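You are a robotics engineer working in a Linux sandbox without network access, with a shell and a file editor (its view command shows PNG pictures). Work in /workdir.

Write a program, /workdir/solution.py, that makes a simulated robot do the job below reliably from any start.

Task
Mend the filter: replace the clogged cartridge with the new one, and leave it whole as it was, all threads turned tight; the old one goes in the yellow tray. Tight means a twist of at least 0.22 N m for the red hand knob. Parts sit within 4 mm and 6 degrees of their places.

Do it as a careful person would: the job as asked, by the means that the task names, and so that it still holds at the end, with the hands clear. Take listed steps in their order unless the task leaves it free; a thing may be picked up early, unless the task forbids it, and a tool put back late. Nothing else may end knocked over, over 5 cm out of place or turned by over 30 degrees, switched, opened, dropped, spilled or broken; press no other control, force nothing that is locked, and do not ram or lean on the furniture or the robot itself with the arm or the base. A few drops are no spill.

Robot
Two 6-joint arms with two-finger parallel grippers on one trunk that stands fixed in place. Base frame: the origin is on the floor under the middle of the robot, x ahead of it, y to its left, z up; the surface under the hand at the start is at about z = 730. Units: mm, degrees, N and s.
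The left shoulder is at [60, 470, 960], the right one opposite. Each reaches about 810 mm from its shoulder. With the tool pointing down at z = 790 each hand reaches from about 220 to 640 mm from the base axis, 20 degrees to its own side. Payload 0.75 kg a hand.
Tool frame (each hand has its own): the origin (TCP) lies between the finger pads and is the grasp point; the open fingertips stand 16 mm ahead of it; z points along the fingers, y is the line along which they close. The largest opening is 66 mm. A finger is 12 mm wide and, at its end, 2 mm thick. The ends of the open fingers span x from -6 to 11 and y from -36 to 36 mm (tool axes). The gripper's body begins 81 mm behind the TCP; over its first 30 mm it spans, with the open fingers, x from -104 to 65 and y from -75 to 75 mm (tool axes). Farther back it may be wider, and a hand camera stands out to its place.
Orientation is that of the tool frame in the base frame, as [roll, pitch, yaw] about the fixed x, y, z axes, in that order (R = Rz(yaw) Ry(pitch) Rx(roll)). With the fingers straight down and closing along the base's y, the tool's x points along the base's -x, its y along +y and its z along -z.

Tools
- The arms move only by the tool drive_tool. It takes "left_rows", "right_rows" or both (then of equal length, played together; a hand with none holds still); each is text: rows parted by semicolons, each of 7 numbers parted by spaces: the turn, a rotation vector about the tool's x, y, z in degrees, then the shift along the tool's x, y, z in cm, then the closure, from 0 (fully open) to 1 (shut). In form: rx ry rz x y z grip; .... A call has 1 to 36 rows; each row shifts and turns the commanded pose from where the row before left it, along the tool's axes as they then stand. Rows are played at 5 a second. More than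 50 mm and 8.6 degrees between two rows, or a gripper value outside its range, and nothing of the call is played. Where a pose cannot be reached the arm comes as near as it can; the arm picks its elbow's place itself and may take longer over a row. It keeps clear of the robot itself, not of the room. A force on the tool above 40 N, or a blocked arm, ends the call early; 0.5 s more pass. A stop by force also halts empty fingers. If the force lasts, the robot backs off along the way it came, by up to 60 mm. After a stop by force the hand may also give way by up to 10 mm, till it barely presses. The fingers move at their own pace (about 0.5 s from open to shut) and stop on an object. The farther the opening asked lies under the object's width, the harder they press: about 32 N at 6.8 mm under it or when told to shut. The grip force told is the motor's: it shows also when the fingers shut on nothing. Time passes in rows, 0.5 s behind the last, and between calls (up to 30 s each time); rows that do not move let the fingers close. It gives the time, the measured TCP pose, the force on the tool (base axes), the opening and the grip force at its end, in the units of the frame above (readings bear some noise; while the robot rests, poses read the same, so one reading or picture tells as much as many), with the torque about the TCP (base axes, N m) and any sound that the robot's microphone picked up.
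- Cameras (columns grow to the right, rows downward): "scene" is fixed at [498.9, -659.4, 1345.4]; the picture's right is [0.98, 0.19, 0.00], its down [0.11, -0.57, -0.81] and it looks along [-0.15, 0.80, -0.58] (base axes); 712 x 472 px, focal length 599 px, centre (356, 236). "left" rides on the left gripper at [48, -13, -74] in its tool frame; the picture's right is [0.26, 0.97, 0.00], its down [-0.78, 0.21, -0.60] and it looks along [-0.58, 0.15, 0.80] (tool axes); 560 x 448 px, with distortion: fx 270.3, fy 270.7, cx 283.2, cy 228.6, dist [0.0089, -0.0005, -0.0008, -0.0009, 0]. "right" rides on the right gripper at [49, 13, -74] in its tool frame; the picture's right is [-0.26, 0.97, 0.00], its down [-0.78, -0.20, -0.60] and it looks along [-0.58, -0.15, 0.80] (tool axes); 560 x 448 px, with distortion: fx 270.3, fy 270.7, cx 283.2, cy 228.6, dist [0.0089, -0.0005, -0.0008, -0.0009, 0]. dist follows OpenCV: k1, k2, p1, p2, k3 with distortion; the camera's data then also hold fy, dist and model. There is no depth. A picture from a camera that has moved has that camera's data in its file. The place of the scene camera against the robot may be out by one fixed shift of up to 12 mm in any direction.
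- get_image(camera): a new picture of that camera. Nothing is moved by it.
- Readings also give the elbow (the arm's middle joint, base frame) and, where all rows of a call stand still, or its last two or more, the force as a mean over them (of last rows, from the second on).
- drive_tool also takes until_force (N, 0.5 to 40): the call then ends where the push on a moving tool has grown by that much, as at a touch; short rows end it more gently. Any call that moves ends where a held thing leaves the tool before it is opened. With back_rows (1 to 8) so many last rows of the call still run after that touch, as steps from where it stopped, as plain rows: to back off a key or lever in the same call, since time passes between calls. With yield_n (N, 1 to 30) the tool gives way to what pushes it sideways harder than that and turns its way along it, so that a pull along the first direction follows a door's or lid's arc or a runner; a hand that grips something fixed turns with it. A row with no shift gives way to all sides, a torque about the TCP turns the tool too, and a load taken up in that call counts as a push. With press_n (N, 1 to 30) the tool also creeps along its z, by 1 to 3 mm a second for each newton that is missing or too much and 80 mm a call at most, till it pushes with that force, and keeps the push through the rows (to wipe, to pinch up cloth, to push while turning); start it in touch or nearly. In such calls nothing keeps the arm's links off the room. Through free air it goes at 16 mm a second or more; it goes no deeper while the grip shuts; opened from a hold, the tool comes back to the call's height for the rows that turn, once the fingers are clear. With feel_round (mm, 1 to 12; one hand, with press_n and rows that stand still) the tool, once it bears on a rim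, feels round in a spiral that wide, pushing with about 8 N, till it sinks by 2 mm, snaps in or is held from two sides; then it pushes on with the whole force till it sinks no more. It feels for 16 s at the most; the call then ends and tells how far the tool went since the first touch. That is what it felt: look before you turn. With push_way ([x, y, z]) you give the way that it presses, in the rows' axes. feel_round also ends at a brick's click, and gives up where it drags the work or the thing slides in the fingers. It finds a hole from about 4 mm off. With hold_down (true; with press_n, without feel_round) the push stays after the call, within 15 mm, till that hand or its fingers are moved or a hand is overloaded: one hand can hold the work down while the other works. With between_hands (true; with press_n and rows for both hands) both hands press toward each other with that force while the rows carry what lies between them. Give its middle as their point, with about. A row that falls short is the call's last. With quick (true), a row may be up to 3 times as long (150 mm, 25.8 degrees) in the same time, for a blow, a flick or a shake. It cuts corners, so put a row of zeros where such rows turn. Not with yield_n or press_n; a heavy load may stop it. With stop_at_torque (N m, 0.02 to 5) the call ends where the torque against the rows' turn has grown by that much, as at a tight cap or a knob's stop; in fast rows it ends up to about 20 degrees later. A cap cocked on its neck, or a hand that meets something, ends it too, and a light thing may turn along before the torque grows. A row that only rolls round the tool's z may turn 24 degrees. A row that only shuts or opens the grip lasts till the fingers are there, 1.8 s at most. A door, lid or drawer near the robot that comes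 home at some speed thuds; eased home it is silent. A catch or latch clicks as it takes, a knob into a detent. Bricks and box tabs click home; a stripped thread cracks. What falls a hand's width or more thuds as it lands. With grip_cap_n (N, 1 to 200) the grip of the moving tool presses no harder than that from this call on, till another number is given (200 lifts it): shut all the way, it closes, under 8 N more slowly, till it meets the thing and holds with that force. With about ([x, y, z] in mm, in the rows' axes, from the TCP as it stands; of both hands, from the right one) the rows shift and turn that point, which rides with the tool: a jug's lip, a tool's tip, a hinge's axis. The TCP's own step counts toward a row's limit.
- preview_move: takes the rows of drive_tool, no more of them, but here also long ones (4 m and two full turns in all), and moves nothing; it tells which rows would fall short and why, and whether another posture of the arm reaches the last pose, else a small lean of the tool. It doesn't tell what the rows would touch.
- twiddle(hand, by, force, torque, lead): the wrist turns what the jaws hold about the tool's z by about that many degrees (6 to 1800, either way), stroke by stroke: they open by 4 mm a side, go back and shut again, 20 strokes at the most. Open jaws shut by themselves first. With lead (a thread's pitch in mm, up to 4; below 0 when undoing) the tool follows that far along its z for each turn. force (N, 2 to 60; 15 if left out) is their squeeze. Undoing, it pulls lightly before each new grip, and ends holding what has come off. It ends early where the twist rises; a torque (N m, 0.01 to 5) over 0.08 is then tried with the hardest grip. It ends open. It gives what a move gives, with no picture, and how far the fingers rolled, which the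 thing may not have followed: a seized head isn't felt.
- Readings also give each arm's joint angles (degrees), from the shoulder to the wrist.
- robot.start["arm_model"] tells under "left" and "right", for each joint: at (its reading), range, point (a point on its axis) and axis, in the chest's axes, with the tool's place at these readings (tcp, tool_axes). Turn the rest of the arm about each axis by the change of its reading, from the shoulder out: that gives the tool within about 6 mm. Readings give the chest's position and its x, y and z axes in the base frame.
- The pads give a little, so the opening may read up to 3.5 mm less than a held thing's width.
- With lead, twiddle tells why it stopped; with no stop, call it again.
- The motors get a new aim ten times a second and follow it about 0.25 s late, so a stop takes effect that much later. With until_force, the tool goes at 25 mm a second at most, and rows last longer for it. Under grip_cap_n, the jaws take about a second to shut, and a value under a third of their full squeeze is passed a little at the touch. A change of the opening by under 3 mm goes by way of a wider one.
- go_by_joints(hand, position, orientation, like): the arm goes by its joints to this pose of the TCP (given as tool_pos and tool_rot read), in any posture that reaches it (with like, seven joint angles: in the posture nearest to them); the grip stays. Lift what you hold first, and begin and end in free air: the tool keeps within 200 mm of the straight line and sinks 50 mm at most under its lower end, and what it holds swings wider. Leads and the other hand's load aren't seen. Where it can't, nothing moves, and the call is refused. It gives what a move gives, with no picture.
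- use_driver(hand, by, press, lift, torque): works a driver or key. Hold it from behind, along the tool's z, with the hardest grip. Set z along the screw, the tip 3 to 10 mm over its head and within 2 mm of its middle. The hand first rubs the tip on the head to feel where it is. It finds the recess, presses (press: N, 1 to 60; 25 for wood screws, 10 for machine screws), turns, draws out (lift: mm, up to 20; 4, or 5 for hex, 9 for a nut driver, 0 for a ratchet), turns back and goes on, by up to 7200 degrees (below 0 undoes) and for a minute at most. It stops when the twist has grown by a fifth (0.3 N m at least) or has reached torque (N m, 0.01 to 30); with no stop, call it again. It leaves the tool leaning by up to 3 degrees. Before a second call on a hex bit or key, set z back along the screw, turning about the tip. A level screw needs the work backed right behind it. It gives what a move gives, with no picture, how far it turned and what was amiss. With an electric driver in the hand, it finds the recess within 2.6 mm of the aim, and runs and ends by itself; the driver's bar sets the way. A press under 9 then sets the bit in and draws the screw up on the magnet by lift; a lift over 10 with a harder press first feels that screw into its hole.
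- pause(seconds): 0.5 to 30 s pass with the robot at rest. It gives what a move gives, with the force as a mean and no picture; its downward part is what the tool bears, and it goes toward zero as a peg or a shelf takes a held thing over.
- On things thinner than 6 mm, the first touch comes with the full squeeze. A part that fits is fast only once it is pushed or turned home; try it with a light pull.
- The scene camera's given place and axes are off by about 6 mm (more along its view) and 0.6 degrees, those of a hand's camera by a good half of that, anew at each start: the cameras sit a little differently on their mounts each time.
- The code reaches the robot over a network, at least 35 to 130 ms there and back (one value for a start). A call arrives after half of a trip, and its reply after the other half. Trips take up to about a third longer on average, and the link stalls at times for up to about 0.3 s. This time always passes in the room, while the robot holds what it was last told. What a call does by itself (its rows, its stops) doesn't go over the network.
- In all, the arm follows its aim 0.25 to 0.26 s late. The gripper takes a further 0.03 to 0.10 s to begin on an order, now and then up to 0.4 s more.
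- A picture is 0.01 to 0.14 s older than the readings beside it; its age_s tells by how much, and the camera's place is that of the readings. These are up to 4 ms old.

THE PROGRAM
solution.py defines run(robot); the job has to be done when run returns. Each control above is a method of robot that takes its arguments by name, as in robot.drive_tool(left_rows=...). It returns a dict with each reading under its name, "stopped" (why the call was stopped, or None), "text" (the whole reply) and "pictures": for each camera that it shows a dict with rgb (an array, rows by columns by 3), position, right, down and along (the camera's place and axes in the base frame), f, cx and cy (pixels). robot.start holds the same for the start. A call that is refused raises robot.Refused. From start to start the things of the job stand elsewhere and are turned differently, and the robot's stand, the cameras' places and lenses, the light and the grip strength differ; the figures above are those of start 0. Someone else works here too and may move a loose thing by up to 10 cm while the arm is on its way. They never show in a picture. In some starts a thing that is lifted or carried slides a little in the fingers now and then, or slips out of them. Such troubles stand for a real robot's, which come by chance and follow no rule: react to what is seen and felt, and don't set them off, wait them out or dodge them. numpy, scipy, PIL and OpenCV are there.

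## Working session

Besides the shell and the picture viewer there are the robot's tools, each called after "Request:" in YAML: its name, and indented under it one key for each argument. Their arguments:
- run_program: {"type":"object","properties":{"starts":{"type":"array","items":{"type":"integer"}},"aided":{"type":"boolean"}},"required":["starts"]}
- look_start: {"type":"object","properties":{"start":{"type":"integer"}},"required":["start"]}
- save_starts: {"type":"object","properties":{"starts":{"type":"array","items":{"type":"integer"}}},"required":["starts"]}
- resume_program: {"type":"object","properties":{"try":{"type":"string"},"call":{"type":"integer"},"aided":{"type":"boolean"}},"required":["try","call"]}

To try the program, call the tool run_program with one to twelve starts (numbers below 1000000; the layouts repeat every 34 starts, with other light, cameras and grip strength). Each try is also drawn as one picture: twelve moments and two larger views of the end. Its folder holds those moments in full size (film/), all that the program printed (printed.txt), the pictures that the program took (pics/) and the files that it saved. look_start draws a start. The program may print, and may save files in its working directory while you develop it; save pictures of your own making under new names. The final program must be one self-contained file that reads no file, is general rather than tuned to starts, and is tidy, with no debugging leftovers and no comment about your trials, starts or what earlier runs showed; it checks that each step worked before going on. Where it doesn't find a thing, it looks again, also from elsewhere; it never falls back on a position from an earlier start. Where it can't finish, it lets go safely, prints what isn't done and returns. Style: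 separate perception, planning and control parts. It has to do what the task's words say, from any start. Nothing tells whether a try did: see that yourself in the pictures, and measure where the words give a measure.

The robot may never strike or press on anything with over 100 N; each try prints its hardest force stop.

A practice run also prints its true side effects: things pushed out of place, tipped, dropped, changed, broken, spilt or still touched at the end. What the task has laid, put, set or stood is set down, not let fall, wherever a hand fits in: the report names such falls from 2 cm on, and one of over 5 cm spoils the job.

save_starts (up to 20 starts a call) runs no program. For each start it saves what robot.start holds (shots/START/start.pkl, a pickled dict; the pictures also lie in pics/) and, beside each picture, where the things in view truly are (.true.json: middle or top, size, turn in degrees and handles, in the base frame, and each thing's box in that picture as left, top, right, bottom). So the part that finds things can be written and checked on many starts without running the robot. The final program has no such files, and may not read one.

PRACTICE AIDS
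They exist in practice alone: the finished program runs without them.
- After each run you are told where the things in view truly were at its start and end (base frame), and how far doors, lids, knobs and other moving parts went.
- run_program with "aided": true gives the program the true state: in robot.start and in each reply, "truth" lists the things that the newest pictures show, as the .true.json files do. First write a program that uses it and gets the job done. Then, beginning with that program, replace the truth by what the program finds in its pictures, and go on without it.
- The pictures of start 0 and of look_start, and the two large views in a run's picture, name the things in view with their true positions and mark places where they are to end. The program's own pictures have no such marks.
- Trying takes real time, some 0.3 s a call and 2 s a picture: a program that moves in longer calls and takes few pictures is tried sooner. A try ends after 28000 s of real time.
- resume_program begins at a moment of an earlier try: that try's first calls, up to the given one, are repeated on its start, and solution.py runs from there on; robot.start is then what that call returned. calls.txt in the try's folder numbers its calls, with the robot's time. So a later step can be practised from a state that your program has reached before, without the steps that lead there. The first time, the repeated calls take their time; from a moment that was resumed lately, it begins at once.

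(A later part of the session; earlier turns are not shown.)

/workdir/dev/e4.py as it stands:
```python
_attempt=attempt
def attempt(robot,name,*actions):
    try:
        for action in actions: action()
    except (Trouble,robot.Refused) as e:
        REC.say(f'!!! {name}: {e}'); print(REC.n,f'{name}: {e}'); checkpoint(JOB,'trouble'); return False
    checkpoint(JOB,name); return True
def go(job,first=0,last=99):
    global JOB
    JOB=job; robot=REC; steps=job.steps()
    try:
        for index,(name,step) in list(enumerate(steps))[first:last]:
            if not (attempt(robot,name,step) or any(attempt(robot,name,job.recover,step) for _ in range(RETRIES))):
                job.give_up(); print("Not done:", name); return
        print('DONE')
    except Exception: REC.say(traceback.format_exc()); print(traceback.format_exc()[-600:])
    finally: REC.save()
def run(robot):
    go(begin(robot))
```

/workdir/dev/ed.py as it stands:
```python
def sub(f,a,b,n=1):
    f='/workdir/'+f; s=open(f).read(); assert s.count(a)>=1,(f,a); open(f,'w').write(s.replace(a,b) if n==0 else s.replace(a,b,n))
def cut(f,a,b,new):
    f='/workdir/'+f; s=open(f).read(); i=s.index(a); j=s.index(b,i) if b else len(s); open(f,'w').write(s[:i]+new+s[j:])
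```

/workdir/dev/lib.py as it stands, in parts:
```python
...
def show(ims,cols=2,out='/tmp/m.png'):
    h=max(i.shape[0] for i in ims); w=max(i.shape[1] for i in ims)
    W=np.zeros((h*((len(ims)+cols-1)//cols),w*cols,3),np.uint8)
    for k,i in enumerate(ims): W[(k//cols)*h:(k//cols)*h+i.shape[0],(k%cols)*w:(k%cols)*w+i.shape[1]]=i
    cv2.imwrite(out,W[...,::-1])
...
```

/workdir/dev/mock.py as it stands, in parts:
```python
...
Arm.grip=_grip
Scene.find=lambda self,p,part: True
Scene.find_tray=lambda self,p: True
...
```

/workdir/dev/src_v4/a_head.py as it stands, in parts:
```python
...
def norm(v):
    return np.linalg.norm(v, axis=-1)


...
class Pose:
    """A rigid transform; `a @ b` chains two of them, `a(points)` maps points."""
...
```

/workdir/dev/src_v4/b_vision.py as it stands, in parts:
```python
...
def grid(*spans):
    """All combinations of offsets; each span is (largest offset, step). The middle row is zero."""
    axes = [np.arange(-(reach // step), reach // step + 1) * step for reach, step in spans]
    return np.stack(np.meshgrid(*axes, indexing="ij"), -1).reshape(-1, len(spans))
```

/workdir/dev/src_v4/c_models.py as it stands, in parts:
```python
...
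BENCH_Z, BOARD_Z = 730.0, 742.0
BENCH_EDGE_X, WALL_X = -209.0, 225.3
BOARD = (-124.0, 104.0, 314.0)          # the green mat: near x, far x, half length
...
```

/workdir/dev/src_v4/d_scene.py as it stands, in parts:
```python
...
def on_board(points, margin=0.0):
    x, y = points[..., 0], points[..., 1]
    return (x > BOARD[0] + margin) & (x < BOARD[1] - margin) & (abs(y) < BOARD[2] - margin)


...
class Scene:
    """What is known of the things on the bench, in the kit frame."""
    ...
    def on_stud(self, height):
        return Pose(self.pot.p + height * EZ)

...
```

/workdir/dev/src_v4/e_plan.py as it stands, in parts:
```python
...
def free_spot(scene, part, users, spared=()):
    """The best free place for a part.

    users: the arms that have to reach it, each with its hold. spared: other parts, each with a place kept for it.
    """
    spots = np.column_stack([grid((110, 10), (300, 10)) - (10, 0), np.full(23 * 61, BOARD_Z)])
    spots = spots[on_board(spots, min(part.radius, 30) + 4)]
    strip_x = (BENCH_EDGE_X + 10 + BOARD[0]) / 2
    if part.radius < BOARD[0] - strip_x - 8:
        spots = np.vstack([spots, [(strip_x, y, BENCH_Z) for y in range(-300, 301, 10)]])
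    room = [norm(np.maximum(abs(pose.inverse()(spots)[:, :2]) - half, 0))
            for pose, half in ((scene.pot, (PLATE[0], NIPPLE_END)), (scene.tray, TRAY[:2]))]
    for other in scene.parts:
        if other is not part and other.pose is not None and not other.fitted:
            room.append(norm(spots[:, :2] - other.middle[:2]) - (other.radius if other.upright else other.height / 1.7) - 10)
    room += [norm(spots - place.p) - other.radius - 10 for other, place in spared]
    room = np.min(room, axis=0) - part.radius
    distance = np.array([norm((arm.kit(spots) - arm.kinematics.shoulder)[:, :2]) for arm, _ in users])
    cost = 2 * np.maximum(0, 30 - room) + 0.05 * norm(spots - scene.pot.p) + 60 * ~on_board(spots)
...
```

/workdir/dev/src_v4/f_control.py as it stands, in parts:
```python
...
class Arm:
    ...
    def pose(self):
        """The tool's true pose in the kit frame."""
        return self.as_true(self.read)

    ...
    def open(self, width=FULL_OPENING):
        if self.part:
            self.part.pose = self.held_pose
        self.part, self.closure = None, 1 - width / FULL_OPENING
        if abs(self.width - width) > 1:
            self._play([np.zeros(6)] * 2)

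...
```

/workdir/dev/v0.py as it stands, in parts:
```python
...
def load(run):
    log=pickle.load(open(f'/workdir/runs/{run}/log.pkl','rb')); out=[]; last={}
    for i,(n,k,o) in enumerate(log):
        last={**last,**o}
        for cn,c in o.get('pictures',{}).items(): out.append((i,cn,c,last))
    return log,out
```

```bash
cd /workdir; python3 - <<'EOF'
exec(open('/workdir/dev/ed.py').read())
f='dev/mock.py'
sub(f,'Scene.find=lambda self,p,part: True','''def _find(self,p,part):
    if part.fitted: part.pose=Pose(self.on_stud(part.seat).p,part.pose.R)
    return True
Scene.find=_find''')
EOF
time (python3 dev/mock.py $(seq 0 2 33) > /tmp/a.txt & python3 dev/mock.py $(seq 1 2 33) > /tmp/b.txt; wait); cat /tmp/a.txt /tmp/b.txt | sort -n | cut -c1-420
```

```text
0 [ 470. -100.] right r^kno c70 r:kno->(-70,-260)c58 r^hoo c58 r:hoo->(-50,-150)c8 r^old c46 r:old->(-90,110)c11 l^old c12 l:old->(0,245)c10 r^new c11 r^hoo c8 r^kno c58 pot[0. 0.] 4.0s rows 842
1 [ 470. -100.] right r^kno c70 r:kno->(-90,-220)c58 r^hoo c59 r:hoo->(0,-150)c9 r^old c46 r:old->(-90,110)c11 l^old c12 l:old->(0,245)c10 r^new c100 lean70 yz0.17 q[-2. 41. 32.] r:new->(-10,-280)c34q[100.  66.  18.] r^new c9 r^hoo c9 r^kno c58 pot[0. 0.] 6.2s rows 975
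2 [420.  50.] left l^kno c71 l:kno->(40,120)c61 l^hoo c57 l:hoo->(-80,120)c8 l^old c46 l:old->(0,245)c8 r^new c10 r:new->(-90,-50)c11 l^new c14 l^hoo c8 l^kno c64 pot[0. 0.] 2.4s rows 874
3 [420.  50.] left l^kno c71 l:kno->(40,120)c61 l^hoo c57 l:hoo->(-80,120)c8 l^old c46 l:old->(0,245)c8 r^new c11 r:new->(-90,-50)c11 l^new c14 l^hoo c8 l^kno c64 pot[0. 0.] 2.5s rows 880
4 [420. -50.] right r^kno c71 r:kno->(-50,-250)c58 r^hoo c58 r:hoo->(0,-150)c8 r^old c46 r:old->(-90,50)c11 l^old c13 l:old->(0,245)c9 r^new c77 lean60 yz0.00 q[-36.  29.  64.] r:new->(60,-250)c7q[92. 54. 34.] r^new c10 r^hoo c9 r^kno c58 pot[0. 0.] 5.6s rows 967
5 [420.  50.] left l^kno c71 l:kno->(40,120)c61 l^hoo c57 l:hoo->(-80,120)c8 l^old c47 l:old->(0,245)c8 r^new c12 r:new->(-90,-50)c11 l^new c14 l^hoo c8 l^kno c64 pot[0. 0.] 2.4s rows 877
6 [420. -50.] right r^kno c71 r:kno->(-90,-220)c59 r^hoo c57 r:hoo->(0,-150)c8 r^old c46 r:old->(-90,50)c11 l^old c13 l:old->(0,245)c9 r^new c7 r^hoo c9 r^kno c60 pot[0. 0.] 3.1s rows 846
7 [420.  50.] left l^kno c71 l:kno->(40,120)c61 l^hoo c57 l:hoo->(-80,120)c8 l^old c46 l:old->(0,245)c8 !!! fit the new cartridge: the new cartridge is out of reach 1.7s rows 289
8 [470.  50.] left pot:lc67 at[  0.  66. 775.] q[  75.   45. -122.] room7 pot:rc68 at[ -0. -66. 775.] q[  71.   41. -107.] room7 l^kno c83 !!! take off the knob: there is no free place for the hood 0.5s rows 144
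9 [420.   0.] right pot:lc67 at[  0.  66. 775.] q[  84.   39. -125.] room7 pot:r- r^kno c83 r:kno->(-80,-240)c58 r^hoo c70 r:hoo->(20,-190)c9 r^old c57 r:old->(-90,0)c11 l^old c11 l:old->(0,245)c8 r^new c8 r^hoo c9 r^kno c59 pot:lc64 at[ -0.  33. 775.] q[  82.   37. -120.] room7 pot:rc64 at[ -0. -99. 775.] q[  85.   41. -130.] room7 pot[0. 0.] 2.8s rows 1033
10 [420. 100.] left l^kno c47 l:kno->(40,120)c60 l^hoo c55 l:hoo->(-80,120)c7 l^old c46 l:old->(0,245)c7 r^new c63 lean-60 yz0.00 q[ -29.   32. -128.] r:new->(-90,-120)c8q[  97.   47. -138.] l^new c11 l^hoo c7 l^kno c61 pot[0. 0.] 1.4s rows 818
11 [420. -50.] right r^kno c71 r:kno->(-90,-220)c59 r^hoo c58 r:hoo->(0,-150)c8 r^old c46 r:old->(-90,50)c11 l^old c13 l:old->(0,245)c9 r^new c7 r^hoo c9 r^kno c60 pot[0. 0.] 3.4s rows 857
12 [420.   0.] right pot:lc67 at[  0.  66. 775.] q[  84.   39. -125.] room7 pot:r- r^kno c83 r:kno->(-90,-140)c59 r^hoo c69 r:hoo->(60,-270)c9 r^old c57 r:old->(-90,0)c11 l^old c11 l:old->(0,245)c8 r^new c8 r^hoo c9 r^kno c60 pot:lc64 at[ -0.  33. 775.] q[  82.   37. -120.] room7 pot:rc64 at[ -0. -99. 775.] q[  85.   41. -130.] room7 pot[0. 0.] 2.4s rows 1066
13 [420. 100.] left l^kno c47 l:kno->(40,120)c60 l^hoo c55 l:hoo->(-80,120)c7 l^old c46 l:old->(0,245)c7 r^new c25 r:new->(-90,-120)c9 l^new c11 l^hoo c7 l^kno c61 pot[0. 0.] 1.4s rows 820
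14 [420.  50.] left l^kno c71 l:kno->(40,120)c61 l^hoo c57 l:hoo->(-80,120)c8 l^old c46 l:old->(0,245)c8 r^new c11 r:new->(-90,-50)c11 l^new c14 l^hoo c8 l^kno c64 pot[0. 0.] 1.7s rows 874
15 [420. -50.] right r^kno c71 r:kno->(-10,-250)c59 r^hoo c58 r:hoo->(-60,-150)c8 r^old c47 r:old->(-90,50)c11 l^old c13 l:old->(0,245)c9 r^new c9 r^hoo c8 r^kno c59 pot[0. 0.] 4.1s rows 853
16 [470.  50.] left pot:lc67 at[  0.  66. 775.] q[  75.   45. -122.] room7 pot:r- l^kno c83 !!! take off the knob: there is no free place for the hood 0.5s rows 144
17 [420.   0.] right pot:lc67 at[  0.  66. 775.] q[  84.   39. -125.] room7 pot:rc67 at[ -0. -66. 775.] q[  84.   39. -125.] room7 r^kno c83 r:kno->(40,-170)c61 r^hoo c68 r:hoo->(-70,-180)c8 r^old c57 r:old->(-90,0)c11 l^old c13 l:old->(0,245)c8 r^new c8 r^hoo c8 r^kno c62 pot:lc64 at[ -0.  33. 775.] q[  82.   37. -120.] room7 pot:rc64 at[ -0. -99. 775.] q[  85.   41. -130.] room7 pot[0. 0.] 2.8s rows 1009
18 [420. -50.] right r^kno c71 r:kno->(60,-120)c61 r^hoo c57 r:hoo->(60,-230)c9 r^old c47 r:old->(-90,50)c11 l^old c13 l:old->(0,245)c9 r^new c8 r^hoo c9 r^kno c62 pot[0. 0.] 3.0s rows 859
19 [420.  50.] left l^kno c71 l:kno->(40,120)c61 l^hoo c57 l:hoo->(-80,120)c8 l^old c46 l:old->(0,245)c8 r^new c10 r:new->(-90,-50)c11 l^new c14 l^hoo c8 l^kno c64 pot[0. 0.] 2.4s rows 871
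20 [420. -50.] right r^kno c71 r:kno->(50,-120)c61 r^hoo c57 r:hoo->(60,-230)c9 r^old c47 r:old->(-90,50)c11 l^old c13 l:old->(0,245)c9 r^new c8 r^hoo c9 r^kno c62 pot[0. 0.] 3.1s rows 863
21 [470. 100.] left l^kno c70 l:kno->(30,120)c61 l^hoo c58 l:hoo->(-80,120)c8 l^old c46 l:old->(0,245)c8 r^new c25 r:new->(-90,-120)c10 l^new c11 l^hoo c8 l^kno c62 pot[0. 0.] 1.3s rows 817
22 [420. -50.] right r^kno c70 r:kno->(-40,-260)c58 r^hoo c57 r:hoo->(-60,-150)c8 r^old c47 r:old->(-90,50)c11 l^old c13 l:old->(0,245)c9 r^new c9 r^hoo c8 r^kno c58 pot[0. 0.] 3.5s rows 849
23 [470.  50.] left pot:lc67 at[  0.  66. 775.] q[  75.   45. -122.] room7 pot:rc68 at[ -0. -66. 775.] q[  71.   41. -107.] room7 l^kno c83 !!! take off the knob: there is no free place for the hood 0.5s rows 144
24 [420.  50.] left l^kno c71 l:kno->(40,120)c61 l^hoo c57 l:hoo->(-80,120)c8 l^old c47 l:old->(0,245)c8 r^new c9 r:new->(-90,-50)c11 l^new c14 l^hoo c8 l^kno c64 pot[0. 0.] 2.3s rows 870
25 [420. -50.] right r^kno c71 r:kno->(-40,-260)c58 r^hoo c58 r:hoo->(40,-150)c9 r^old c47 r:old->(-90,50)c11 l^old c13 l:old->(0,245)c9 r^new c8 r^hoo c9 r^kno c58 pot[0. 0.] 3.8s rows 850
26 [420.   0.] right pot:lc67 at[  0.  66. 775.] q[  84.   39. -125.] room7 pot:r- r^kno c83 r:kno->(-90,-140)c59 r^hoo c69 r:hoo->(60,-270)c9 r^old c57 r:old->(-90,0)c11 l^old c11 l:old->(0,245)c8 r^new c8 r^hoo c9 r^kno c60 pot:lc64 at[ -0.  33. 775.] q[  82.   37. -120.] room7 pot:rc64 at[ -0. -99. 775.] q[  85.   41. -130.] room7 pot[0. 0.] 2.2s rows 1068
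27 [420.  50.] left l^kno c71 l:kno->(40,120)c61 l^hoo c57 l:hoo->(-80,120)c8 l^old c46 l:old->(0,245)c8 r^new c44 lean-50 yz-0.00 q[52. 55. 50.] r:new->(-90,-70)c9q[  82.   39. -122.] l^new c15 l^hoo c8 l^kno c64 pot[0. 0.] 2.6s rows 882
28 [420. 100.] left l^kno c47 l:kno->(40,120)c60 l^hoo c55 l:hoo->(-80,120)c7 l^old c46 l:old->(0,245)c7 r^new c25 r:new->(-90,-120)c9 l^new c11 l^hoo c7 l^kno c61 pot[0. 0.] 1.4s rows 829
29 [420.  50.] left l^kno c71 l:kno->(40,120)c61 l^hoo c57 l:hoo->(-80,120)c8 l^old c46 l:old->(0,245)c8 r^new c12 r:new->(-90,-50)c11 l^new c14 l^hoo c8 l^kno c64 pot[0. 0.] 2.3s rows 876
30 [470.  50.] left pot:lc67 at[  0.  66. 775.] q[  75.   45. -123.] room7 pot:r- l^kno c83 !!! take off the knob: there is no free place for the hood 0.4s rows 146
31 [420.  50.] left l^kno c71 l:kno->(40,120)c61 l^hoo c57 l:hoo->(-80,120)c8 l^old c46 l:old->(0,245)c8 r^new c25 r:new->(-90,-60)c17 l^new c14 l^hoo c8 l^kno c64 pot[0. 0.] 2.7s rows 906
32 [420. 150.] left l^kno c47 l:kno->(30,120)c60 l^hoo c55 l:hoo->(-80,120)c7 l^old c45 l:old->(0,245)c7 r^new c12 r:new->(-90,-150)c11 l^new c11 l^hoo c7 l^kno c60 pot[0. 0.] 1.9s rows 793
33 [420. 150.] left l^kno c47 l:kno->(30,120)c60 l^hoo c55 l:hoo->(-80,120)c7 l^old c45 l:old->(0,245)c7 r^new c13 r:new->(-90,-150)c11 l^new c11 l^hoo c7 l^kno c60 pot[0. 0.] 1.6s rows 800
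real	0m45.110s
user	1m24.332s
sys	0m0.439s
```

```bash
cd /workdir; python3 - <<'EOF'
exec(open('/workdir/dev/lib.py').read())
import json
for s in (7,8,1,4,10,27):
    T={}
    for c in ('scene','left','right'):
        for t in json.load(open(f'/workdir/shots/{s}/pics/000_{c}.true.json'))['things']: T[t['name']]=t
    print(s, {k:{a:b for a,b in v.items() if a not in('name','box')} for k,v in T.items() if s==7 or k in('new cartridge','filter kit board')})
ims=[]
for s in (7,8):
    st=pickle.load(open(f'/workdir/shots/{s}/start.pkl','rb')); ims+= [np.array(st['pictures'][c]['rgb']) for c in ('scene','right')]
show(ims,2)
EOF
```

```text
7 {'new cartridge': {'centre': [598.0, -36.0, 756.0], 'size': [54.0, 54.0, 85.0], 'yaw': -89.0, 'tilt': 90, 'foot_top_z': [723.0, 789.0]}, 'filter hood': {'centre': [420.0, 50.0, 834.0], 'size': [98.0, 98.0, 77.0], 'yaw': -90.0, 'tilt': 0, 'foot_top_z': [796.0, 873.0]}, 'red hand knob': {'centre': [420.0, 50.0, 885.0], 'size': [38.0, 36.0, 24.0], 'yaw': -90.0, 'tilt': 0, 'foot_top_z': [873.0, 897.0]}, 'clogged cartridge': {'centre': [420.0, 50.0, 804.0], 'size': [54.0, 54.0, 85.0], 'yaw': -90.0, 'tilt': 0, 'foot_top_z': [762.0, 847.0]}, 'yellow tray': {'centre': [420.0, 295.0, 757.0], 'size': [120.0, 170.0, 30.0], 'yaw': -90.0, 'tilt': 0, 'foot_top_z': [742.0, 772.0]}, 'dust filter pot': {'centre': [420.0, 50.0, 813.0], 'size': [138.0, 110.0, 142.0], 'yaw': -90.0, 'tilt': 0, 'foot_top_z': [742.0, 884.0]}, 'filter kit board': {'centre': [410.0, 50.0, 736.0], 'size': [630.0, 230.0, 12.0], 'yaw': -90.0, 'tilt': 0, 'foot_top_z': [730.0, 742.0]}}
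8 {'new cartridge': {'centre': [647.0, -208.0, 756.0], 'size': [54.0, 54.0, 85.0], 'yaw': 90.0, 'tilt': 90, 'foot_top_z': [718.0, 794.0]}, 'filter kit board': {'centre': [460.0, 50.0, 736.0], 'size': [630.0, 230.0, 12.0], 'yaw': -90.0, 'tilt': 0, 'foot_top_z': [730.0, 742.0]}}
1 {'new cartridge': {'centre': [643.0, -184.0, 756.0], 'size': [54.0, 54.0, 85.0], 'yaw': 89.0, 'tilt': 90, 'foot_top_z': [723.0, 789.0]}, 'filter kit board': {'centre': [460.0, -100.0, 736.0], 'size': [630.0, 230.0, 12.0], 'yaw': -90.0, 'tilt': 0, 'foot_top_z': [730.0, 742.0]}}
4 {'new cartridge': {'centre': [601.0, -220.0, 756.0], 'size': [54.0, 54.0, 85.0], 'yaw': 87.0, 'tilt': 90, 'foot_top_z': [718.0, 794.0]}, 'filter kit board': {'centre': [410.0, -50.0, 736.0], 'size': [630.0, 230.0, 12.0], 'yaw': -90.0, 'tilt': 0, 'foot_top_z': [730.0, 742.0]}}
10 {'new cartridge': {'centre': [602.0, -150.0, 756.0], 'size': [54.0, 54.0, 85.0], 'yaw': 96.0, 'tilt': 90, 'foot_top_z': [723.0, 789.0]}, 'filter kit board': {'centre': [410.0, 100.0, 736.0], 'size': [630.0, 230.0, 12.0], 'yaw': -90.0, 'tilt': 0, 'foot_top_z': [730.0, 742.0]}}
27 {'new cartridge': {'centre': [497.0, -338.0, 756.0], 'size': [54.0, 54.0, 85.0], 'yaw': -1.0, 'tilt': 90, 'foot_top_z': [723.0, 789.0]}, 'filter kit board': {'centre': [410.0, 50.0, 736.0], 'size': [630.0, 230.0, 12.0], 'yaw': -90.0, 'tilt': 0, 'foot_top_z': [730.0, 742.0]}}
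```

View /tmp/m.png

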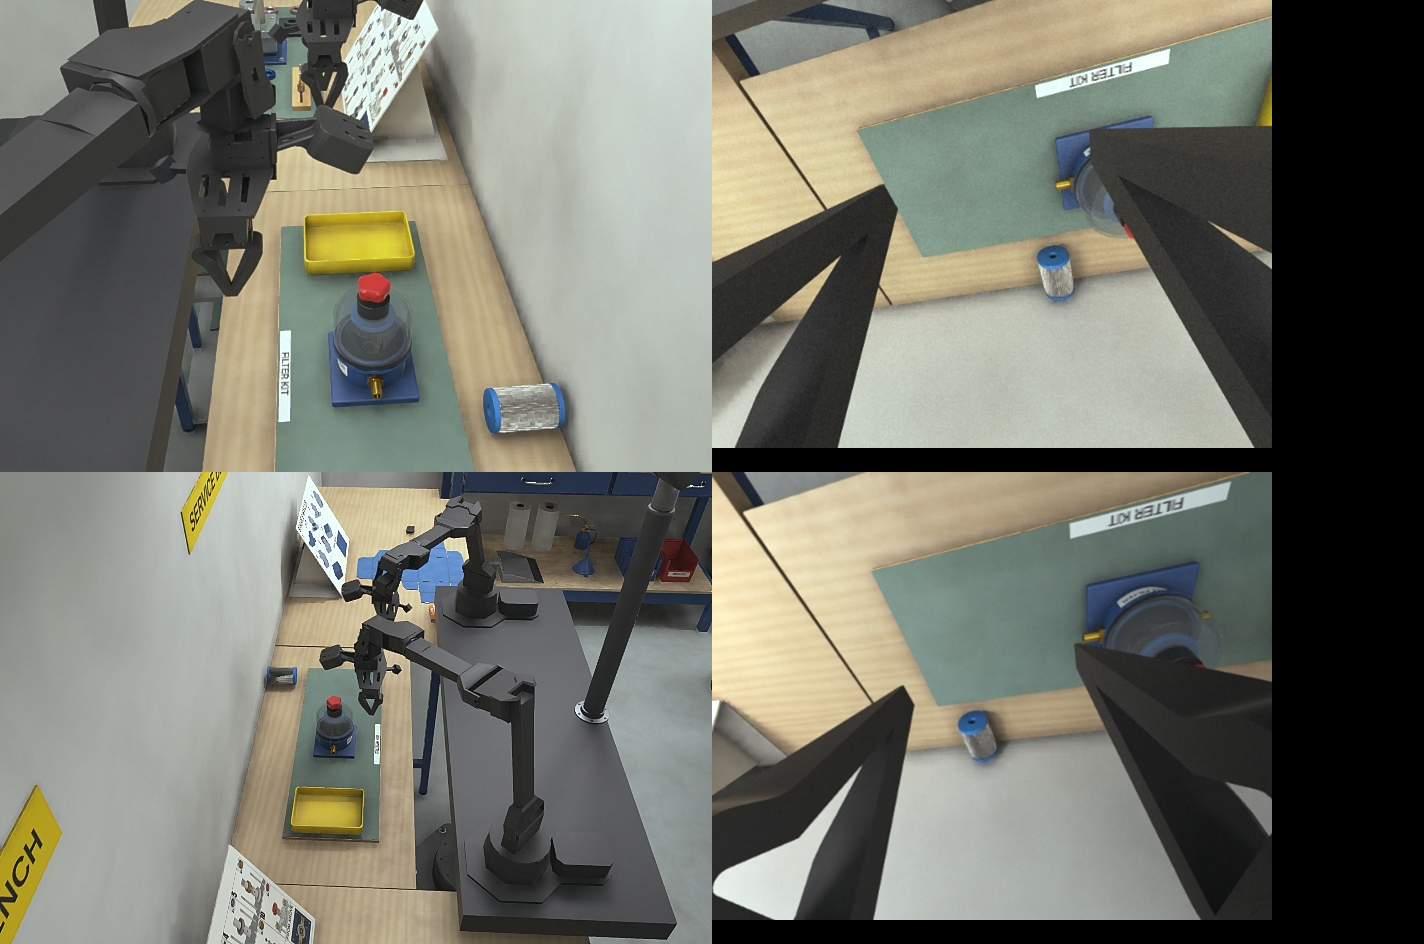

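```bash
cd /workdir; python3 - <<'EOF'
exec(open('/workdir/dev/lib.py').read())
import json
ims=[]
for s,c in ((7,'scene'),(7,'right'),(4,'right'),(10,'right'),(27,'scene'),(27,'right'),(41,'scene'),(61,'scene'),(0,'scene'),(0,'right'),(33,'right'),(6,'scene')):
    st=pickle.load(open(f'/workdir/shots/{s}/start.pkl','rb'))
    T={t['name']:t for t in json.load(open(f'/workdir/shots/{s}/pics/000_{c}.true.json'))['things']}
    if 'new cartridge' not in T: continue
    t=T['new cartridge']; b=[v for k,v in t.items() if 'box' in k][0]; cx,cy=(b[0]+b[2])//2,(b[1]+b[3])//2; h=max(b[2]-b[0],b[3]-b[1])//2+6
    im=np.pad(np.array(st['pictures'][c]['rgb']),((99,99),(99,99),(0,0)))[cy+99-h:cy+99+h,cx+99-h:cx+99+h]
    im=cv2.resize(im,(300,300),interpolation=cv2.INTER_CUBIC); cv2.putText(im,f"{s} {c} y{t.get('yaw')} t{t.get('tilt')}",(3,14),0,.5,(255,0,255)); ims.append(im)
show(ims,4)
EOF
```

```text
(no output)
```

View /tmp/m.png

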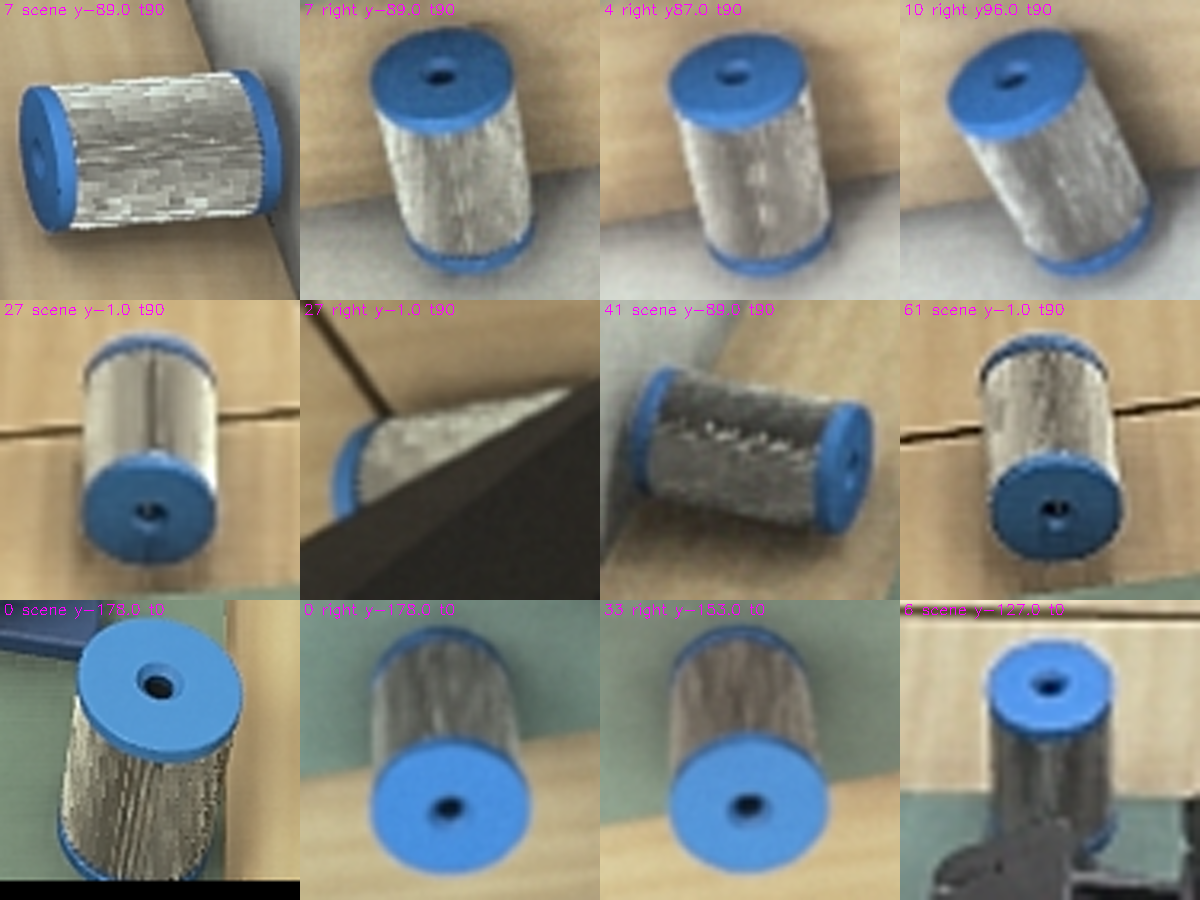

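```bash
cd /workdir; python3 - <<'EOF'
exec(open('/workdir/dev/ed.py').read())
cut('src/e_plan.py','    spots = np.column_stack([grid((110','    room = [norm(','''    spots = np.column_stack([grid((140, 10), (400, 10)) - (40, 0), np.zeros(29 * 81)])
    on_bench = (spots[:, 0] > BENCH_EDGE_X + part.radius + 10) & (abs(spots[:, 1]) < BENCH_END - part.radius)
    spots = spots[on_board(spots, min(part.radius, 30) + 4) | (~on_board(spots, -part.radius - 8) & on_bench)]
    spots[:, 2] = np.where(on_board(spots), BOARD_Z, BENCH_Z)
''')
sub('src/c_models.py','BENCH_EDGE_X, WALL_X = -209.0, 225.3','BENCH_EDGE_X, BENCH_END, WALL_X = -209.0, 445.0, 225.3')
EOF
python3 dev/mock.py 8 16 9 0 | cut -c1-420; dev/mk.sh e4.py
```

```text
8 [470.  50.] left pot:lc67 at[  0.  66. 775.] q[  75.   45. -122.] room7 pot:rc68 at[ -0. -66. 775.] q[  71.   41. -107.] room7 l^kno c83 l:kno->(-90,130)c60 l^hoo c70 l:hoo->(0,390)c8 l^old c58 l:old->(0,245)c8 r^new c62 lean-60 yz0.00 q[ -27.   33. -131.] r:new->(-90,-80)c9q[  88.   50. -131.] l^new c21 l^hoo c8 l^kno c60 pot:l- pot:rc69 at[  0. -36. 775.] q[  68.   40. -100.] room7 pot[ 0. -0.] 2.6s rows 1100
16 [470.  50.] left pot:lc67 at[  0.  66. 775.] q[  75.   45. -122.] room7 pot:r- l^kno c83 l:kno->(-90,130)c60 l^hoo c70 l:hoo->(0,390)c8 l^old c58 l:old->(0,245)c8 r^new c12 r:new->(-90,-80)c11 l^new c21 l^hoo c8 l^kno c60 pot:l- pot:rc69 at[  0. -36. 775.] q[  68.   40. -100.] room7 pot[ 0. -0.] 2.5s rows 1077
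9 [420.   0.] right pot:lc67 at[  0.  66. 775.] q[  84.   39. -125.] room7 pot:r- r^kno c83 r:kno->(-80,-240)c58 r^hoo c70 r:hoo->(20,-190)c9 r^old c57 r:old->(-90,0)c11 l^old c11 l:old->(0,245)c8 r^new c8 r^hoo c9 r^kno c59 pot:lc64 at[ -0.  33. 775.] q[  82.   37. -120.] room7 pot:rc64 at[ -0. -99. 775.] q[  85.   41. -130.] room7 pot[0. 0.] 2.8s rows 1033
0 [ 470. -100.] right r^kno c70 r:kno->(-70,-260)c58 r^hoo c58 r:hoo->(-50,-150)c8 r^old c46 r:old->(-90,110)c11 l^old c12 l:old->(0,245)c10 r^new c11 r^hoo c8 r^kno c58 pot[0. 0.] 4.1s rows 842
```

Request:
run_program:
  starts: [33,0,9,4]
  aided: true

```text
start 33: the program ran to its end; ended at 404 s after 209 calls; force stops 0; side effects: none; picture: runs/013_start33/film.png
truly, at the start (base frame, mm): new cartridge middle [470.0, -54.0, 784.0], turned -153.0 degrees; filter hood middle [420.0, 150.0, 834.0], turned -90.0 degrees; red hand knob middle [420.0, 150.0, 885.0], turned -90.0 degrees; clogged cartridge middle [420.0, 150.0, 804.0], turned -90.0 degrees; yellow tray top [420.0, 395.0, 746.0], turned -90.0 degrees; yellow tray middle [420.0, 395.0, 757.0], turned -90.0 degrees; dust filter pot middle [420.0, 150.0, 813.0], turned -90.0 degrees; filter kit board middle [410.0, 150.0, 736.0], turned -90.0 degrees
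truly, at the end (base frame, mm): new cartridge middle [420.0, 149.0, 804.0], turned -121.0 degrees; filter hood middle [420.0, 149.0, 834.0], turned -78.0 degrees; red hand knob middle [420.0, 150.0, 885.0], turned -91.0 degrees; clogged cartridge middle [421.0, 393.0, 788.0], turned -51.0 degrees; yellow tray top [420.0, 395.0, 746.0], turned -90.0 degrees; yellow tray middle [420.0, 395.0, 757.0], turned -90.0 degrees; pad carton middle [115.0, -480.0, 738.0], turned -86.0 degrees; blue mailer left inner wall middle [115.0, -586.0, 731.0], turned to 0.0 degrees (shut 90.0, open 0.0); blue mailer left lid wing middle [290.0, -675.0, 731.0], turned to 0.0 degrees (shut 90.0, open 0.0); blue mailer left back ear middle [202.0, -665.0, 731.0], turned to 0.0 degrees (shut 90.0, open 0.0); dust filter pot middle [420.0, 150.0, 813.0], turned -90.0 degrees; filter kit board middle [410.0, 150.0, 736.0], turned -90.0 degrees; blue mailer left outer wall middle [115.0, -655.0, 731.0], turned to -0.0 degrees (shut 90.0, open 0.0)
truly, parts that move: blue mailer left back ear turns from 90 (shut) to 0 (open) degrees: 0 at the start, 0 to 0 on the way, 0 at the end; blue mailer left inner wall turns from 90 (shut) to 0 (open) degrees: 0 at the start, 0 to 0 on the way, 0 at the end; blue mailer left lid wing turns from 90 (shut) to 0 (open) degrees: 0 at the start, 0 to 0 on the way, 0 at the end; blue mailer left outer wall turns from 90 (shut) to 0 (open) degrees: -0 at the start, -0 to -0 on the way, -0 at the end
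checkpoint find the kit call 3 t 7.1
checkpoint bring the pot in reach call 3 t 7.1
checkpoint take off the knob call 77 t 142.8
checkpoint take off the hood call 89 t 163.2
checkpoint put the old cartridge in the tray call 101 t 184.2
checkpoint fit the new cartridge call 134 t 247.6
checkpoint fit the hood call 149 t 270.9
checkpoint screw on the knob call 208 t 400.7
checkpoint put the pot back call 208 t 400.7
checkpoint clear the hands call 209 t 404.4
DONE

start 0: the program ran to its end; ended at 170 s after 92 calls; force stops 0; side effects: none; picture: runs/013_start0/film.png
truly, at the start (base frame, mm): new cartridge middle [542.0, -230.0, 784.0], turned -178.0 degrees; filter hood middle [470.0, -100.0, 834.0], turned -90.0 degrees; red hand knob middle [470.0, -100.0, 885.0], turned -90.0 degrees; clogged cartridge middle [470.0, -100.0, 804.0], turned -90.0 degrees; yellow tray top [470.0, 145.0, 746.0], turned -90.0 degrees; yellow tray middle [470.0, 145.0, 757.0], turned -90.0 degrees; dust filter pot middle [470.0, -100.0, 813.0], turned -90.0 degrees; filter kit board middle [460.0, -100.0, 736.0], turned -90.0 degrees
truly, at the end (base frame, mm): new cartridge middle [542.0, -230.0, 784.0], turned -178.0 degrees; filter hood middle [467.0, -84.0, 834.0], turned -108.0 degrees; red hand knob middle [467.0, -84.0, 885.0], turned -151.0 degrees; clogged cartridge middle [467.0, -84.0, 804.0], turned -108.0 degrees; yellow tray top [470.0, 145.0, 746.0], turned -90.0 degrees; gold trimming burr middle [385.0, 640.0, 773.0], turned -90.0 degrees; spindle leaflet middle [574.0, 630.0, 863.0], turned -90.0 degrees; yellow tray middle [470.0, 145.0, 757.0], turned -90.0 degrees
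checkpoint find the kit call 0 t 0.0
checkpoint bring the pot in reach call 0 t 0.0
13 take off the knob: the knob slipped out of the fingers
checkpoint trouble call 13 t 23.9
32 take off the knob: the knob is not to be seen
checkpoint trouble call 32 t 57.1
51 take off the knob: the knob is not to be seen
checkpoint trouble call 51 t 93.1
70 take off the knob: the knob is not to be seen
checkpoint trouble call 70 t 129.0
89 take off the knob: the knob is not to be seen
checkpoint trouble call 89 t 164.7
checkpoint letting go call 91 t 168.1
checkpoint letting go call 91 t 168.1
checkpoint letting go call 91 t 168.1
checkpoint letting go call 91 t 168.1
checkpoint letting go call 91 t 168.1
checkpoint letting go call 92 t 170.4
Not done: take off the knob

start 9: the program ran to its end; ended at 129 s after 89 calls; force stops 6, the hardest at 44 N; side effects: none; picture: runs/013_start9/film.png
truly, at the start (base frame, mm): new cartridge middle [330.0, -152.0, 784.0], turned -132.0 degrees; filter hood middle [420.0, 0.0, 834.0], turned -90.0 degrees; red hand knob middle [420.0, 0.0, 885.0], turned -90.0 degrees; clogged cartridge middle [420.0, 0.0, 804.0], turned -90.0 degrees; yellow tray top [420.0, 245.0, 746.0], turned -90.0 degrees; yellow tray middle [420.0, 245.0, 757.0], turned -90.0 degrees; dust filter pot middle [420.0, 0.0, 813.0], turned -90.0 degrees; filter kit board middle [410.0, 0.0, 736.0], turned -90.0 degrees
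truly, at the end (base frame, mm): new cartridge middle [330.0, -153.0, 784.0], turned -132.0 degrees; filter hood middle [434.0, -35.0, 834.0], turned -93.0 degrees; red hand knob middle [434.0, -35.0, 885.0], turned -93.0 degrees; clogged cartridge middle [434.0, -35.0, 804.0], turned -93.0 degrees; yellow tray top [420.0, 244.0, 746.0], turned -90.0 degrees; yellow tray middle [420.0, 244.0, 757.0], turned -90.0 degrees; pad carton middle [115.0, -630.0, 738.0], turned -86.0 degrees; gold trimming burr middle [335.0, 740.0, 773.0], turned -90.0 degrees
checkpoint find the kit call 0 t 0.0
35 bring the pot in reach: the pot does not slide to its place
checkpoint trouble call 35 t 55.7
checkpoint bring the pot in reach call 74 t 107.9
74 take off the knob: the knob is out of reach
checkpoint trouble call 74 t 107.9
77 take off the knob: the knob is out of reach
checkpoint trouble call 77 t 111.3
80 take off the knob: the knob is out of reach
checkpoint trouble call 80 t 114.7
83 take off the knob: the knob is out of reach
checkpoint trouble call 83 t 118.0
86 take off the knob: the knob is out of reach
checkpoint trouble call 86 t 121.5
checkpoint letting go call 88 t 124.8
checkpoint letting go call 88 t 124.8
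checkpoint letting go call 88 t 124.8
checkpoint letting go call 88 t 124.8
checkpoint letting go call 88 t 124.8
checkpoint letting go call 89 t 128.8
Not done: take off the knob

start 4: the program ran to its end; ended at 156 s after 88 calls; force stops 0; side effects: none; picture: runs/013_start4/film.png
truly, at the start (base frame, mm): new cartridge middle [601.0, -220.0, 756.0], turned 87.0 degrees; filter hood middle [420.0, -50.0, 834.0], turned -90.0 degrees; red hand knob middle [420.0, -50.0, 885.0], turned -90.0 degrees; clogged cartridge middle [420.0, -50.0, 804.0], turned -90.0 degrees; yellow tray top [420.0, 195.0, 746.0], turned -90.0 degrees; yellow tray middle [420.0, 195.0, 757.0], turned -90.0 degrees; dust filter pot middle [420.0, -50.0, 813.0], turned -90.0 degrees; filter kit board middle [410.0, -50.0, 736.0], turned -90.0 degrees
truly, at the end (base frame, mm): new cartridge middle [601.0, -220.0, 756.0], turned 87.0 degrees; filter hood middle [426.0, -48.0, 834.0], turned -176.0 degrees; red hand knob middle [426.0, -48.0, 885.0], turned 141.0 degrees; clogged cartridge middle [426.0, -48.0, 804.0], turned -176.0 degrees; yellow tray top [420.0, 195.0, 746.0], turned -90.0 degrees; yellow tray middle [420.0, 195.0, 757.0], turned -90.0 degrees; spindle leaflet middle [524.0, 680.0, 863.0], turned -90.0 degrees
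checkpoint find the kit call 0 t 0.0
checkpoint bring the pot in reach call 0 t 0.0
14 take off the knob: the knob slipped out of the fingers
checkpoint trouble call 14 t 25.1
29 take off the knob: the knob slipped out of the fingers
checkpoint trouble call 29 t 46.5
43 take off the knob: the knob slipped out of the fingers
checkpoint trouble call 43 t 66.2
64 take off the knob: the knob is not to be seen
checkpoint trouble call 64 t 108.4
85 take off the knob: the knob is not to be seen
checkpoint trouble call 85 t 150.5
checkpoint letting go call 87 t 153.9
checkpoint letting go call 87 t 153.9
checkpoint letting go call 87 t 153.9
checkpoint letting go call 87 t 153.9
checkpoint letting go call 87 t 153.9
checkpoint letting go call 88 t 156.3
Not done: take off the knob
```

```bash
ls /workdir/runs
```

```text
002_start1
005_start33
006_start33
007_start33
008_start33
009_start33
010_start33
011_start33
012_start33
013_start0
013_start33
013_start4
013_start9
```

```bash
cd /workdir; cut -c1-215 runs/013_start0/trace.txt | head -48; echo; cut -c1-215 runs/013_start4/trace.txt | head -40
```

```text
0 == find_kit
0   look l 1 b150/201 pl46/46 err[ 3.3 -2.3  0.2  3.1  3.8 -3.3] pot[-0.2 -0.1] y0.0 T(0 0 813 y-90 t0) 
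0   look r 1 b222/234 pl62/66 err[-1.6 -0.3  2.5 -0.4 -3.4 -1.6] pot[-0.4 -0.1] y0.1 T(0 0 813 y-90 t0) 
0   tray True [  0. 245. 742.] y0 T(0 245 757 y-90 t0)
0   find new cartridge True [  72.  -130.4  783.9] tilt0 y0 T(72 -130 784 y-178 t0)
0 == bring_pot_in_reach
0 == take_off knob
0 == fetch knob right
0 == pick right knob 
0 == park left
1 l t6.2 r17 p[-170.   520.5 1033.7] q[  8.7 -21.6 116.4   4.8  85.7  53.9] F[ 0.5  0.  -1. ] Tz0.02 w66.0 tilt[ 1.2 -1.3]  
2 r t9.2 r12 p[  2.9  -1.6 930.7] q[41.5 44.3 45.9  1.3 88.7 44. ] F[ 0.8 -0.5  0.7] Tz-0.02 w66.0 tilt[0.3 0.1]  
3   look r 1 b59/60 pl17/19 err[-1.5 -0.2  2.7 -1.2 -2.4 -0.1] pot[-0.6 -0.2] y0.1 T(0 0 813 y-90 t0) 
3   find knob True [ -0.8  -0.4 885. ] tilt0 y0 T(0 0 885 y-90 t0)
4 r t11.8 r9 p[ -2.1   1.  892.1] q[42.1 44.4 53.4  1.1 81.3 44.8] F[1.9 1.8 0. ] Tz0.01 w66.0 tilt[ 0.1 -0.1]  
5   look r 1 b34/34 pl27/29 err[-1.5 -0.2  2.8 -1.  -2.1 -0.4] pot[-0.7 -0.2] y0.0 T(0 0 813 y-90 t0) 
5   find knob True [ -0.8  -0.5 885.3] tilt0 y-0 T(0 0 885 y-90 t0)
6 r t13.3 r4 p[ -0.9  -0.5 891.7] q[42.  44.4 53.5  0.9 81.3 44.7] F[-3.4 -3.  -1.4] Tz-0.01 w66.0 tilt[ 0.2 -0.3]  
7 r t14.7 r3 p[ -0.5  -0.4 891.7] q[42.  44.4 53.4  0.7 81.3 44.7] F[1.2 2.6 0.9] Tz0.02 w36.8 tilt[ 0.4 -0.4]  
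7 == unscrew right
7 == regrip right -150.0
8 r t15.9 r2 p[ -0.5  -0.4 891.7] q[42.  44.4 53.4  0.7 81.3 44.7] F[1.4 0.7 0.9] Tz0.02 w51.8 tilt[ 0.4 -0.4]  
9 r t18.3 r9 p[ -0.5  -2.2 890.6] q[  42.    44.3   53.8    0.3   81.2 -134.8] F[-5.  -3.1 -3.2] Tz0.00 w51.8 tilt[ 0.4 -0.8]  
10   look r 1 b20/28 pl20/20 err[-1.5 -0.2  2.8 -1.9 -1.7 -0.8] pot[-0.1 -0.4] y0.2 T(0 0 813 y-90 t0) 
10   find knob True [ -0.7   0.  885. ] tilt0 y1 T(0 0 885 y-90 t0)
11 r t19.8 r4 p[ -1.6  -0.7 892.2] q[  41.8   44.4   53.3    1.    81.6 -136. ] F[ 0.3  1.1 -0.8] Tz0.01 w51.8 tilt[-0.  -0.3]  
12 r t21.2 r3 p[ -1.8   0.2 891.3] q[  41.9   44.3   53.6    1.1   81.2 -136.1] F[2.7 4.6 0.1] Tz0.01 w36.8 tilt[ 0.1 -0.1]  
13 r t23.9 r15 p[-20.3  14.1 898. ] q[43.8 43.6 53.6  2.4 82.5 60.2] F[-9.4 -4.8 -2.6] Tz0.04 w0.0 tilt[-1.3  0.3]  stopped in row 11 (right hand): the held thing left the tool; the commanded pose is now the measure
13 !!! take off the knob: the knob slipped out of the fingers
13 == recover
13 == come_clear
14 r t24.7 r1 p[-21.   14.7 897.7] q[43.9 43.7 53.5  2.5 82.6 59.5] F[-2.9  5.2  2.5] Tz-0.01 w0.0 tilt[-1.4  0.3]  
15 r t26.1 r2 p[-15.   10.  896.2] q[43.2 43.5 54.2  2.1 81.6 59.3] F[ 2.3  1.3 -1.4] Tz0.01 w66.0 tilt[-0.8  0.5]  
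16 r t28.1 r7 p[-14.6   9.4 937.2] q[43.1 41.9 49.2  2.2 87.5 58.5] F[ 2.2  2.3 -0.1] Tz-0.01 w66.0 tilt[-0.4  1. ]  
17   look r 1 b98/108 pl1/45 err[-1.7 -0.4  2.7 -1.2 -1.7 -1.2] pot[-0.1 -0.4] y0.2 T(-3 16 813 y-108 t0) 
17   find_pot True [ -6.5   5.8 742. ] y-17.9 T(-3 16 813 y-108 t0)
17   find knob False [-27.9  20.6 891.7] tilt1 y166 T(-3 16 885 y-151 t0)
17 == search knob
17 == park left
18 r t31.1 r10 p[-132.8  -27.  1020.9] q[50.9 15.1 77.3  0.6 85.7 53.5] F[2.  1.9 0.9] Tz-0.03 w66.0 tilt[1.1 0.2]  
19   look r 1 b204/222 pl27/56 err[-1.8 -0.8  2.6 -1.4 -3.4 -3.4] pot[-6.2  6. ] y-18.1 T(-3 16 813 y-108 t0) 
19   find_pot True [ -3.3  14.9 742. ] y-18.2 T(-3 16 813 y-108 t0)
19   find knob False [-24.7  29.7 891.7] tilt1 y166 T(-3 16 885 y-151 t0)
19 == park left
20 r t34.0 r9 p[-134.6 -121.2 1022.4] q[41.4  2.1 94.1  2.1 82.5 19.1] F[-1.7 -1.  -2.7] Tz-0.02 w66.0 tilt[0.4 0.7]  
21   look r 1 b232/249 pl39/44 err[-1.7 -0.7  2.8 -1.9 -2.6 -3.3] pot[-3.4 14.9] y-18.0 T(-3 16 813 y-108 t0) 
21   find_pot True [ -3.4  14.9 742. ] y-17.9 T(-3 16 813 y-108 t0)
21   find knob False [-24.8  29.7 891.7] tilt1 y166 T(-3 16 885 y-151 t0)

0 == find_kit
0   look l 1 b195/245 pl43/45 err[  1.2   0.1  -0.  -10.3  -6.7  -5.1] pot[-0.4  0. ] y-0.0 T(0 0 813 y-90 t0) 
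0   look r 1 b212/221 pl61/66 err[  1.1  -1.3   1.4 -13.5  -6.8  -1.2] pot[-0.4  0. ] y0.1 T(0 0 813 y-90 t0) 
0   tray True [  0. 245. 742.] y0 T(0 245 757 y-90 t0)
0   find new cartridge True [ 182.6 -171.1  755.9] tilt89 y174 T(181 -170 756 y87 t90)
0 == bring_pot_in_reach
0 == take_off knob
0 == fetch knob right
0 == pick right knob 
0 == park left
1 l t5.9 r15 p[-123.3  474.9 1032.3] q[  9.9 -22.9 117.3   2.   84.3  59. ] F[0.9 0.9 0.2] Tz0.04 w66.0 tilt[ 0.9 -1. ]  
2 r t8.9 r12 p[  0.7   1.9 932.1] q[48.9 46.9 40.9  0.4 93.5 50.2] F[-1.2 -1.7 -0.2] Tz-0.01 w66.0 tilt[0.2 0.3]  
3   look r 1 b55/59 pl26/30 err[ 1.2 -1.1  1.4 -0.5  1.1  0.4] pot[-0.8 -0.1] y0.2 T(0 0 813 y-90 t0) 
3   find knob True [ -1.    0.3 885.1] tilt0 y0 T(0 0 885 y-90 t0)
4 r t11.4 r9 p[ -2.2  -1.1 889.7] q[49.  46.3 50.5  0.  85.2 50.3] F[-4.7 -4.6 -1.3] Tz-0.02 w66.0 tilt[-0.1 -0.3]  
5   look r 1 b29/34 pl29/30 err[ 1.2 -1.   1.5 -0.1  0.9  0.9] pot[-1.  -0.1] y0.1 T(0 0 813 y-90 t0) 
5   find knob True [ -0.8  -0.2 886.1] tilt0 y-0 T(0 0 885 y-90 t0)
6 r t12.9 r4 p[ -0.9  -1.  891. ] q[48.9 46.2 50.5  0.1 85.  50.4] F[6.  7.3 0.9] Tz0.02 w66.0 tilt[-0.2  0.1]  
7 r t14.3 r4 p[ -1.   -2.1 891.6] q[48.9 46.3 50.2 -0.  85.5 50.8] F[-3.2 -2.3 -2.1] Tz-0.02 w66.0 tilt[-0.3 -0.3]  
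8 r t15.7 r4 p[ -0.3  -0.4 892.2] q[48.9 46.3 50.1  0.1 85.1 50.8] F[ 3.8  3.9 -0.2] Tz0.01 w66.0 tilt[-0.1  0.2]  
9 r t17.1 r3 p[ -0.5  -0.2 892.3] q[48.9 46.2 50.2  0.2 85.  50.8] F[-0.5 -0.4  0.1] Tz-0.04 w36.8 tilt[-0.1  0.3]  
9 == unscrew right
9 == regrip right -150.0
10 r t18.2 r2 p[ -0.7   0.1 892.4] q[48.9 46.3 50.1  0.3 85.2 50.8] F[3.3 4.7 0.1] Tz0.03 w51.8 tilt[-0.2  0.3]  
11 r t20.4 r8 p[ -0.2  -0.2 892.7] q[ 48.9  46.2  50.1   0.1  85.1 -93.1] F[-0.7 -1.6 -2.1] Tz0.01 w51.8 tilt[-0.1  0.2]  
12   look r 1 b132/132 pl8/10 err[ 1.1 -1.2  1.5 -0.3  1.9 -0.2] pot[-1.  -0.1] y0.1 T(0 0 813 y-90 t0) 
12   find knob True [ -0.1   0.7 884.8] tilt0 y-0 T(0 0 885 y-90 t0)
13 r t21.9 r3 p[ -0.3   0.7 891.7] q[ 48.9  46.2  50.1   0.1  85.1 -93.1] F[4.8 4.9 1.2] Tz0.01 w36.8 tilt[0.2 0.1]  
14 r t25.1 r13 p[ -5.2  13.4 900.5] q[ 49.8  45.6  49.6   1.   84.  143.9] F[-4.1  1.3 -3.5] Tz-0.06 w0.0 tilt[1.  2.3]  stopped in row 13 (right hand): the held thing left the tool; the commanded pose is now the me
14 !!! take off the knob: the knob slipped out of the fingers
14 == recover
14 == come_clear
15 r t25.8 r1 p[ -6.9  17.1 900.3] q[ 50.2  45.6  49.7   1.1  83.4 143.6] F[ 5.1 14.4 -0.4] Tz-0.05 w0.0 tilt[1.2 2.8]  
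16 r t28.1 r2 p[-10.4  18.9 900.6] q[ 50.5  45.7  49.4   1.2  83.9 143.7] F[-0.7 -1.3 -0.8] Tz0.02 w66.0 tilt[0.9 2.6]  
17 r t30.0 r7 p[ -6.9  15.  944.6] q[ 50.2  44.6  43.    0.5  91.  143.9] F[-3.8 -4.9 -1.8] Tz-0.01 w66.0 tilt[1.7 2.5]  
18   look r 1 b211/212 pl2/41 err[ 1.2 -1.2  1.5 -0.8  0.9 -0.4] pot[-1.  -0.1] y0.1 T(7 -3 813 y-167 t0) 
18   find_pot True [ 12.7  -7.2 742. ] y13.3 T(7 -3 813 y-167 t0)
18   find knob True [  6.2  -2.9 884.2] tilt0 y26 T(7 -3 885 y152 t0)
18 == take_off knob
18 == fetch knob right
```

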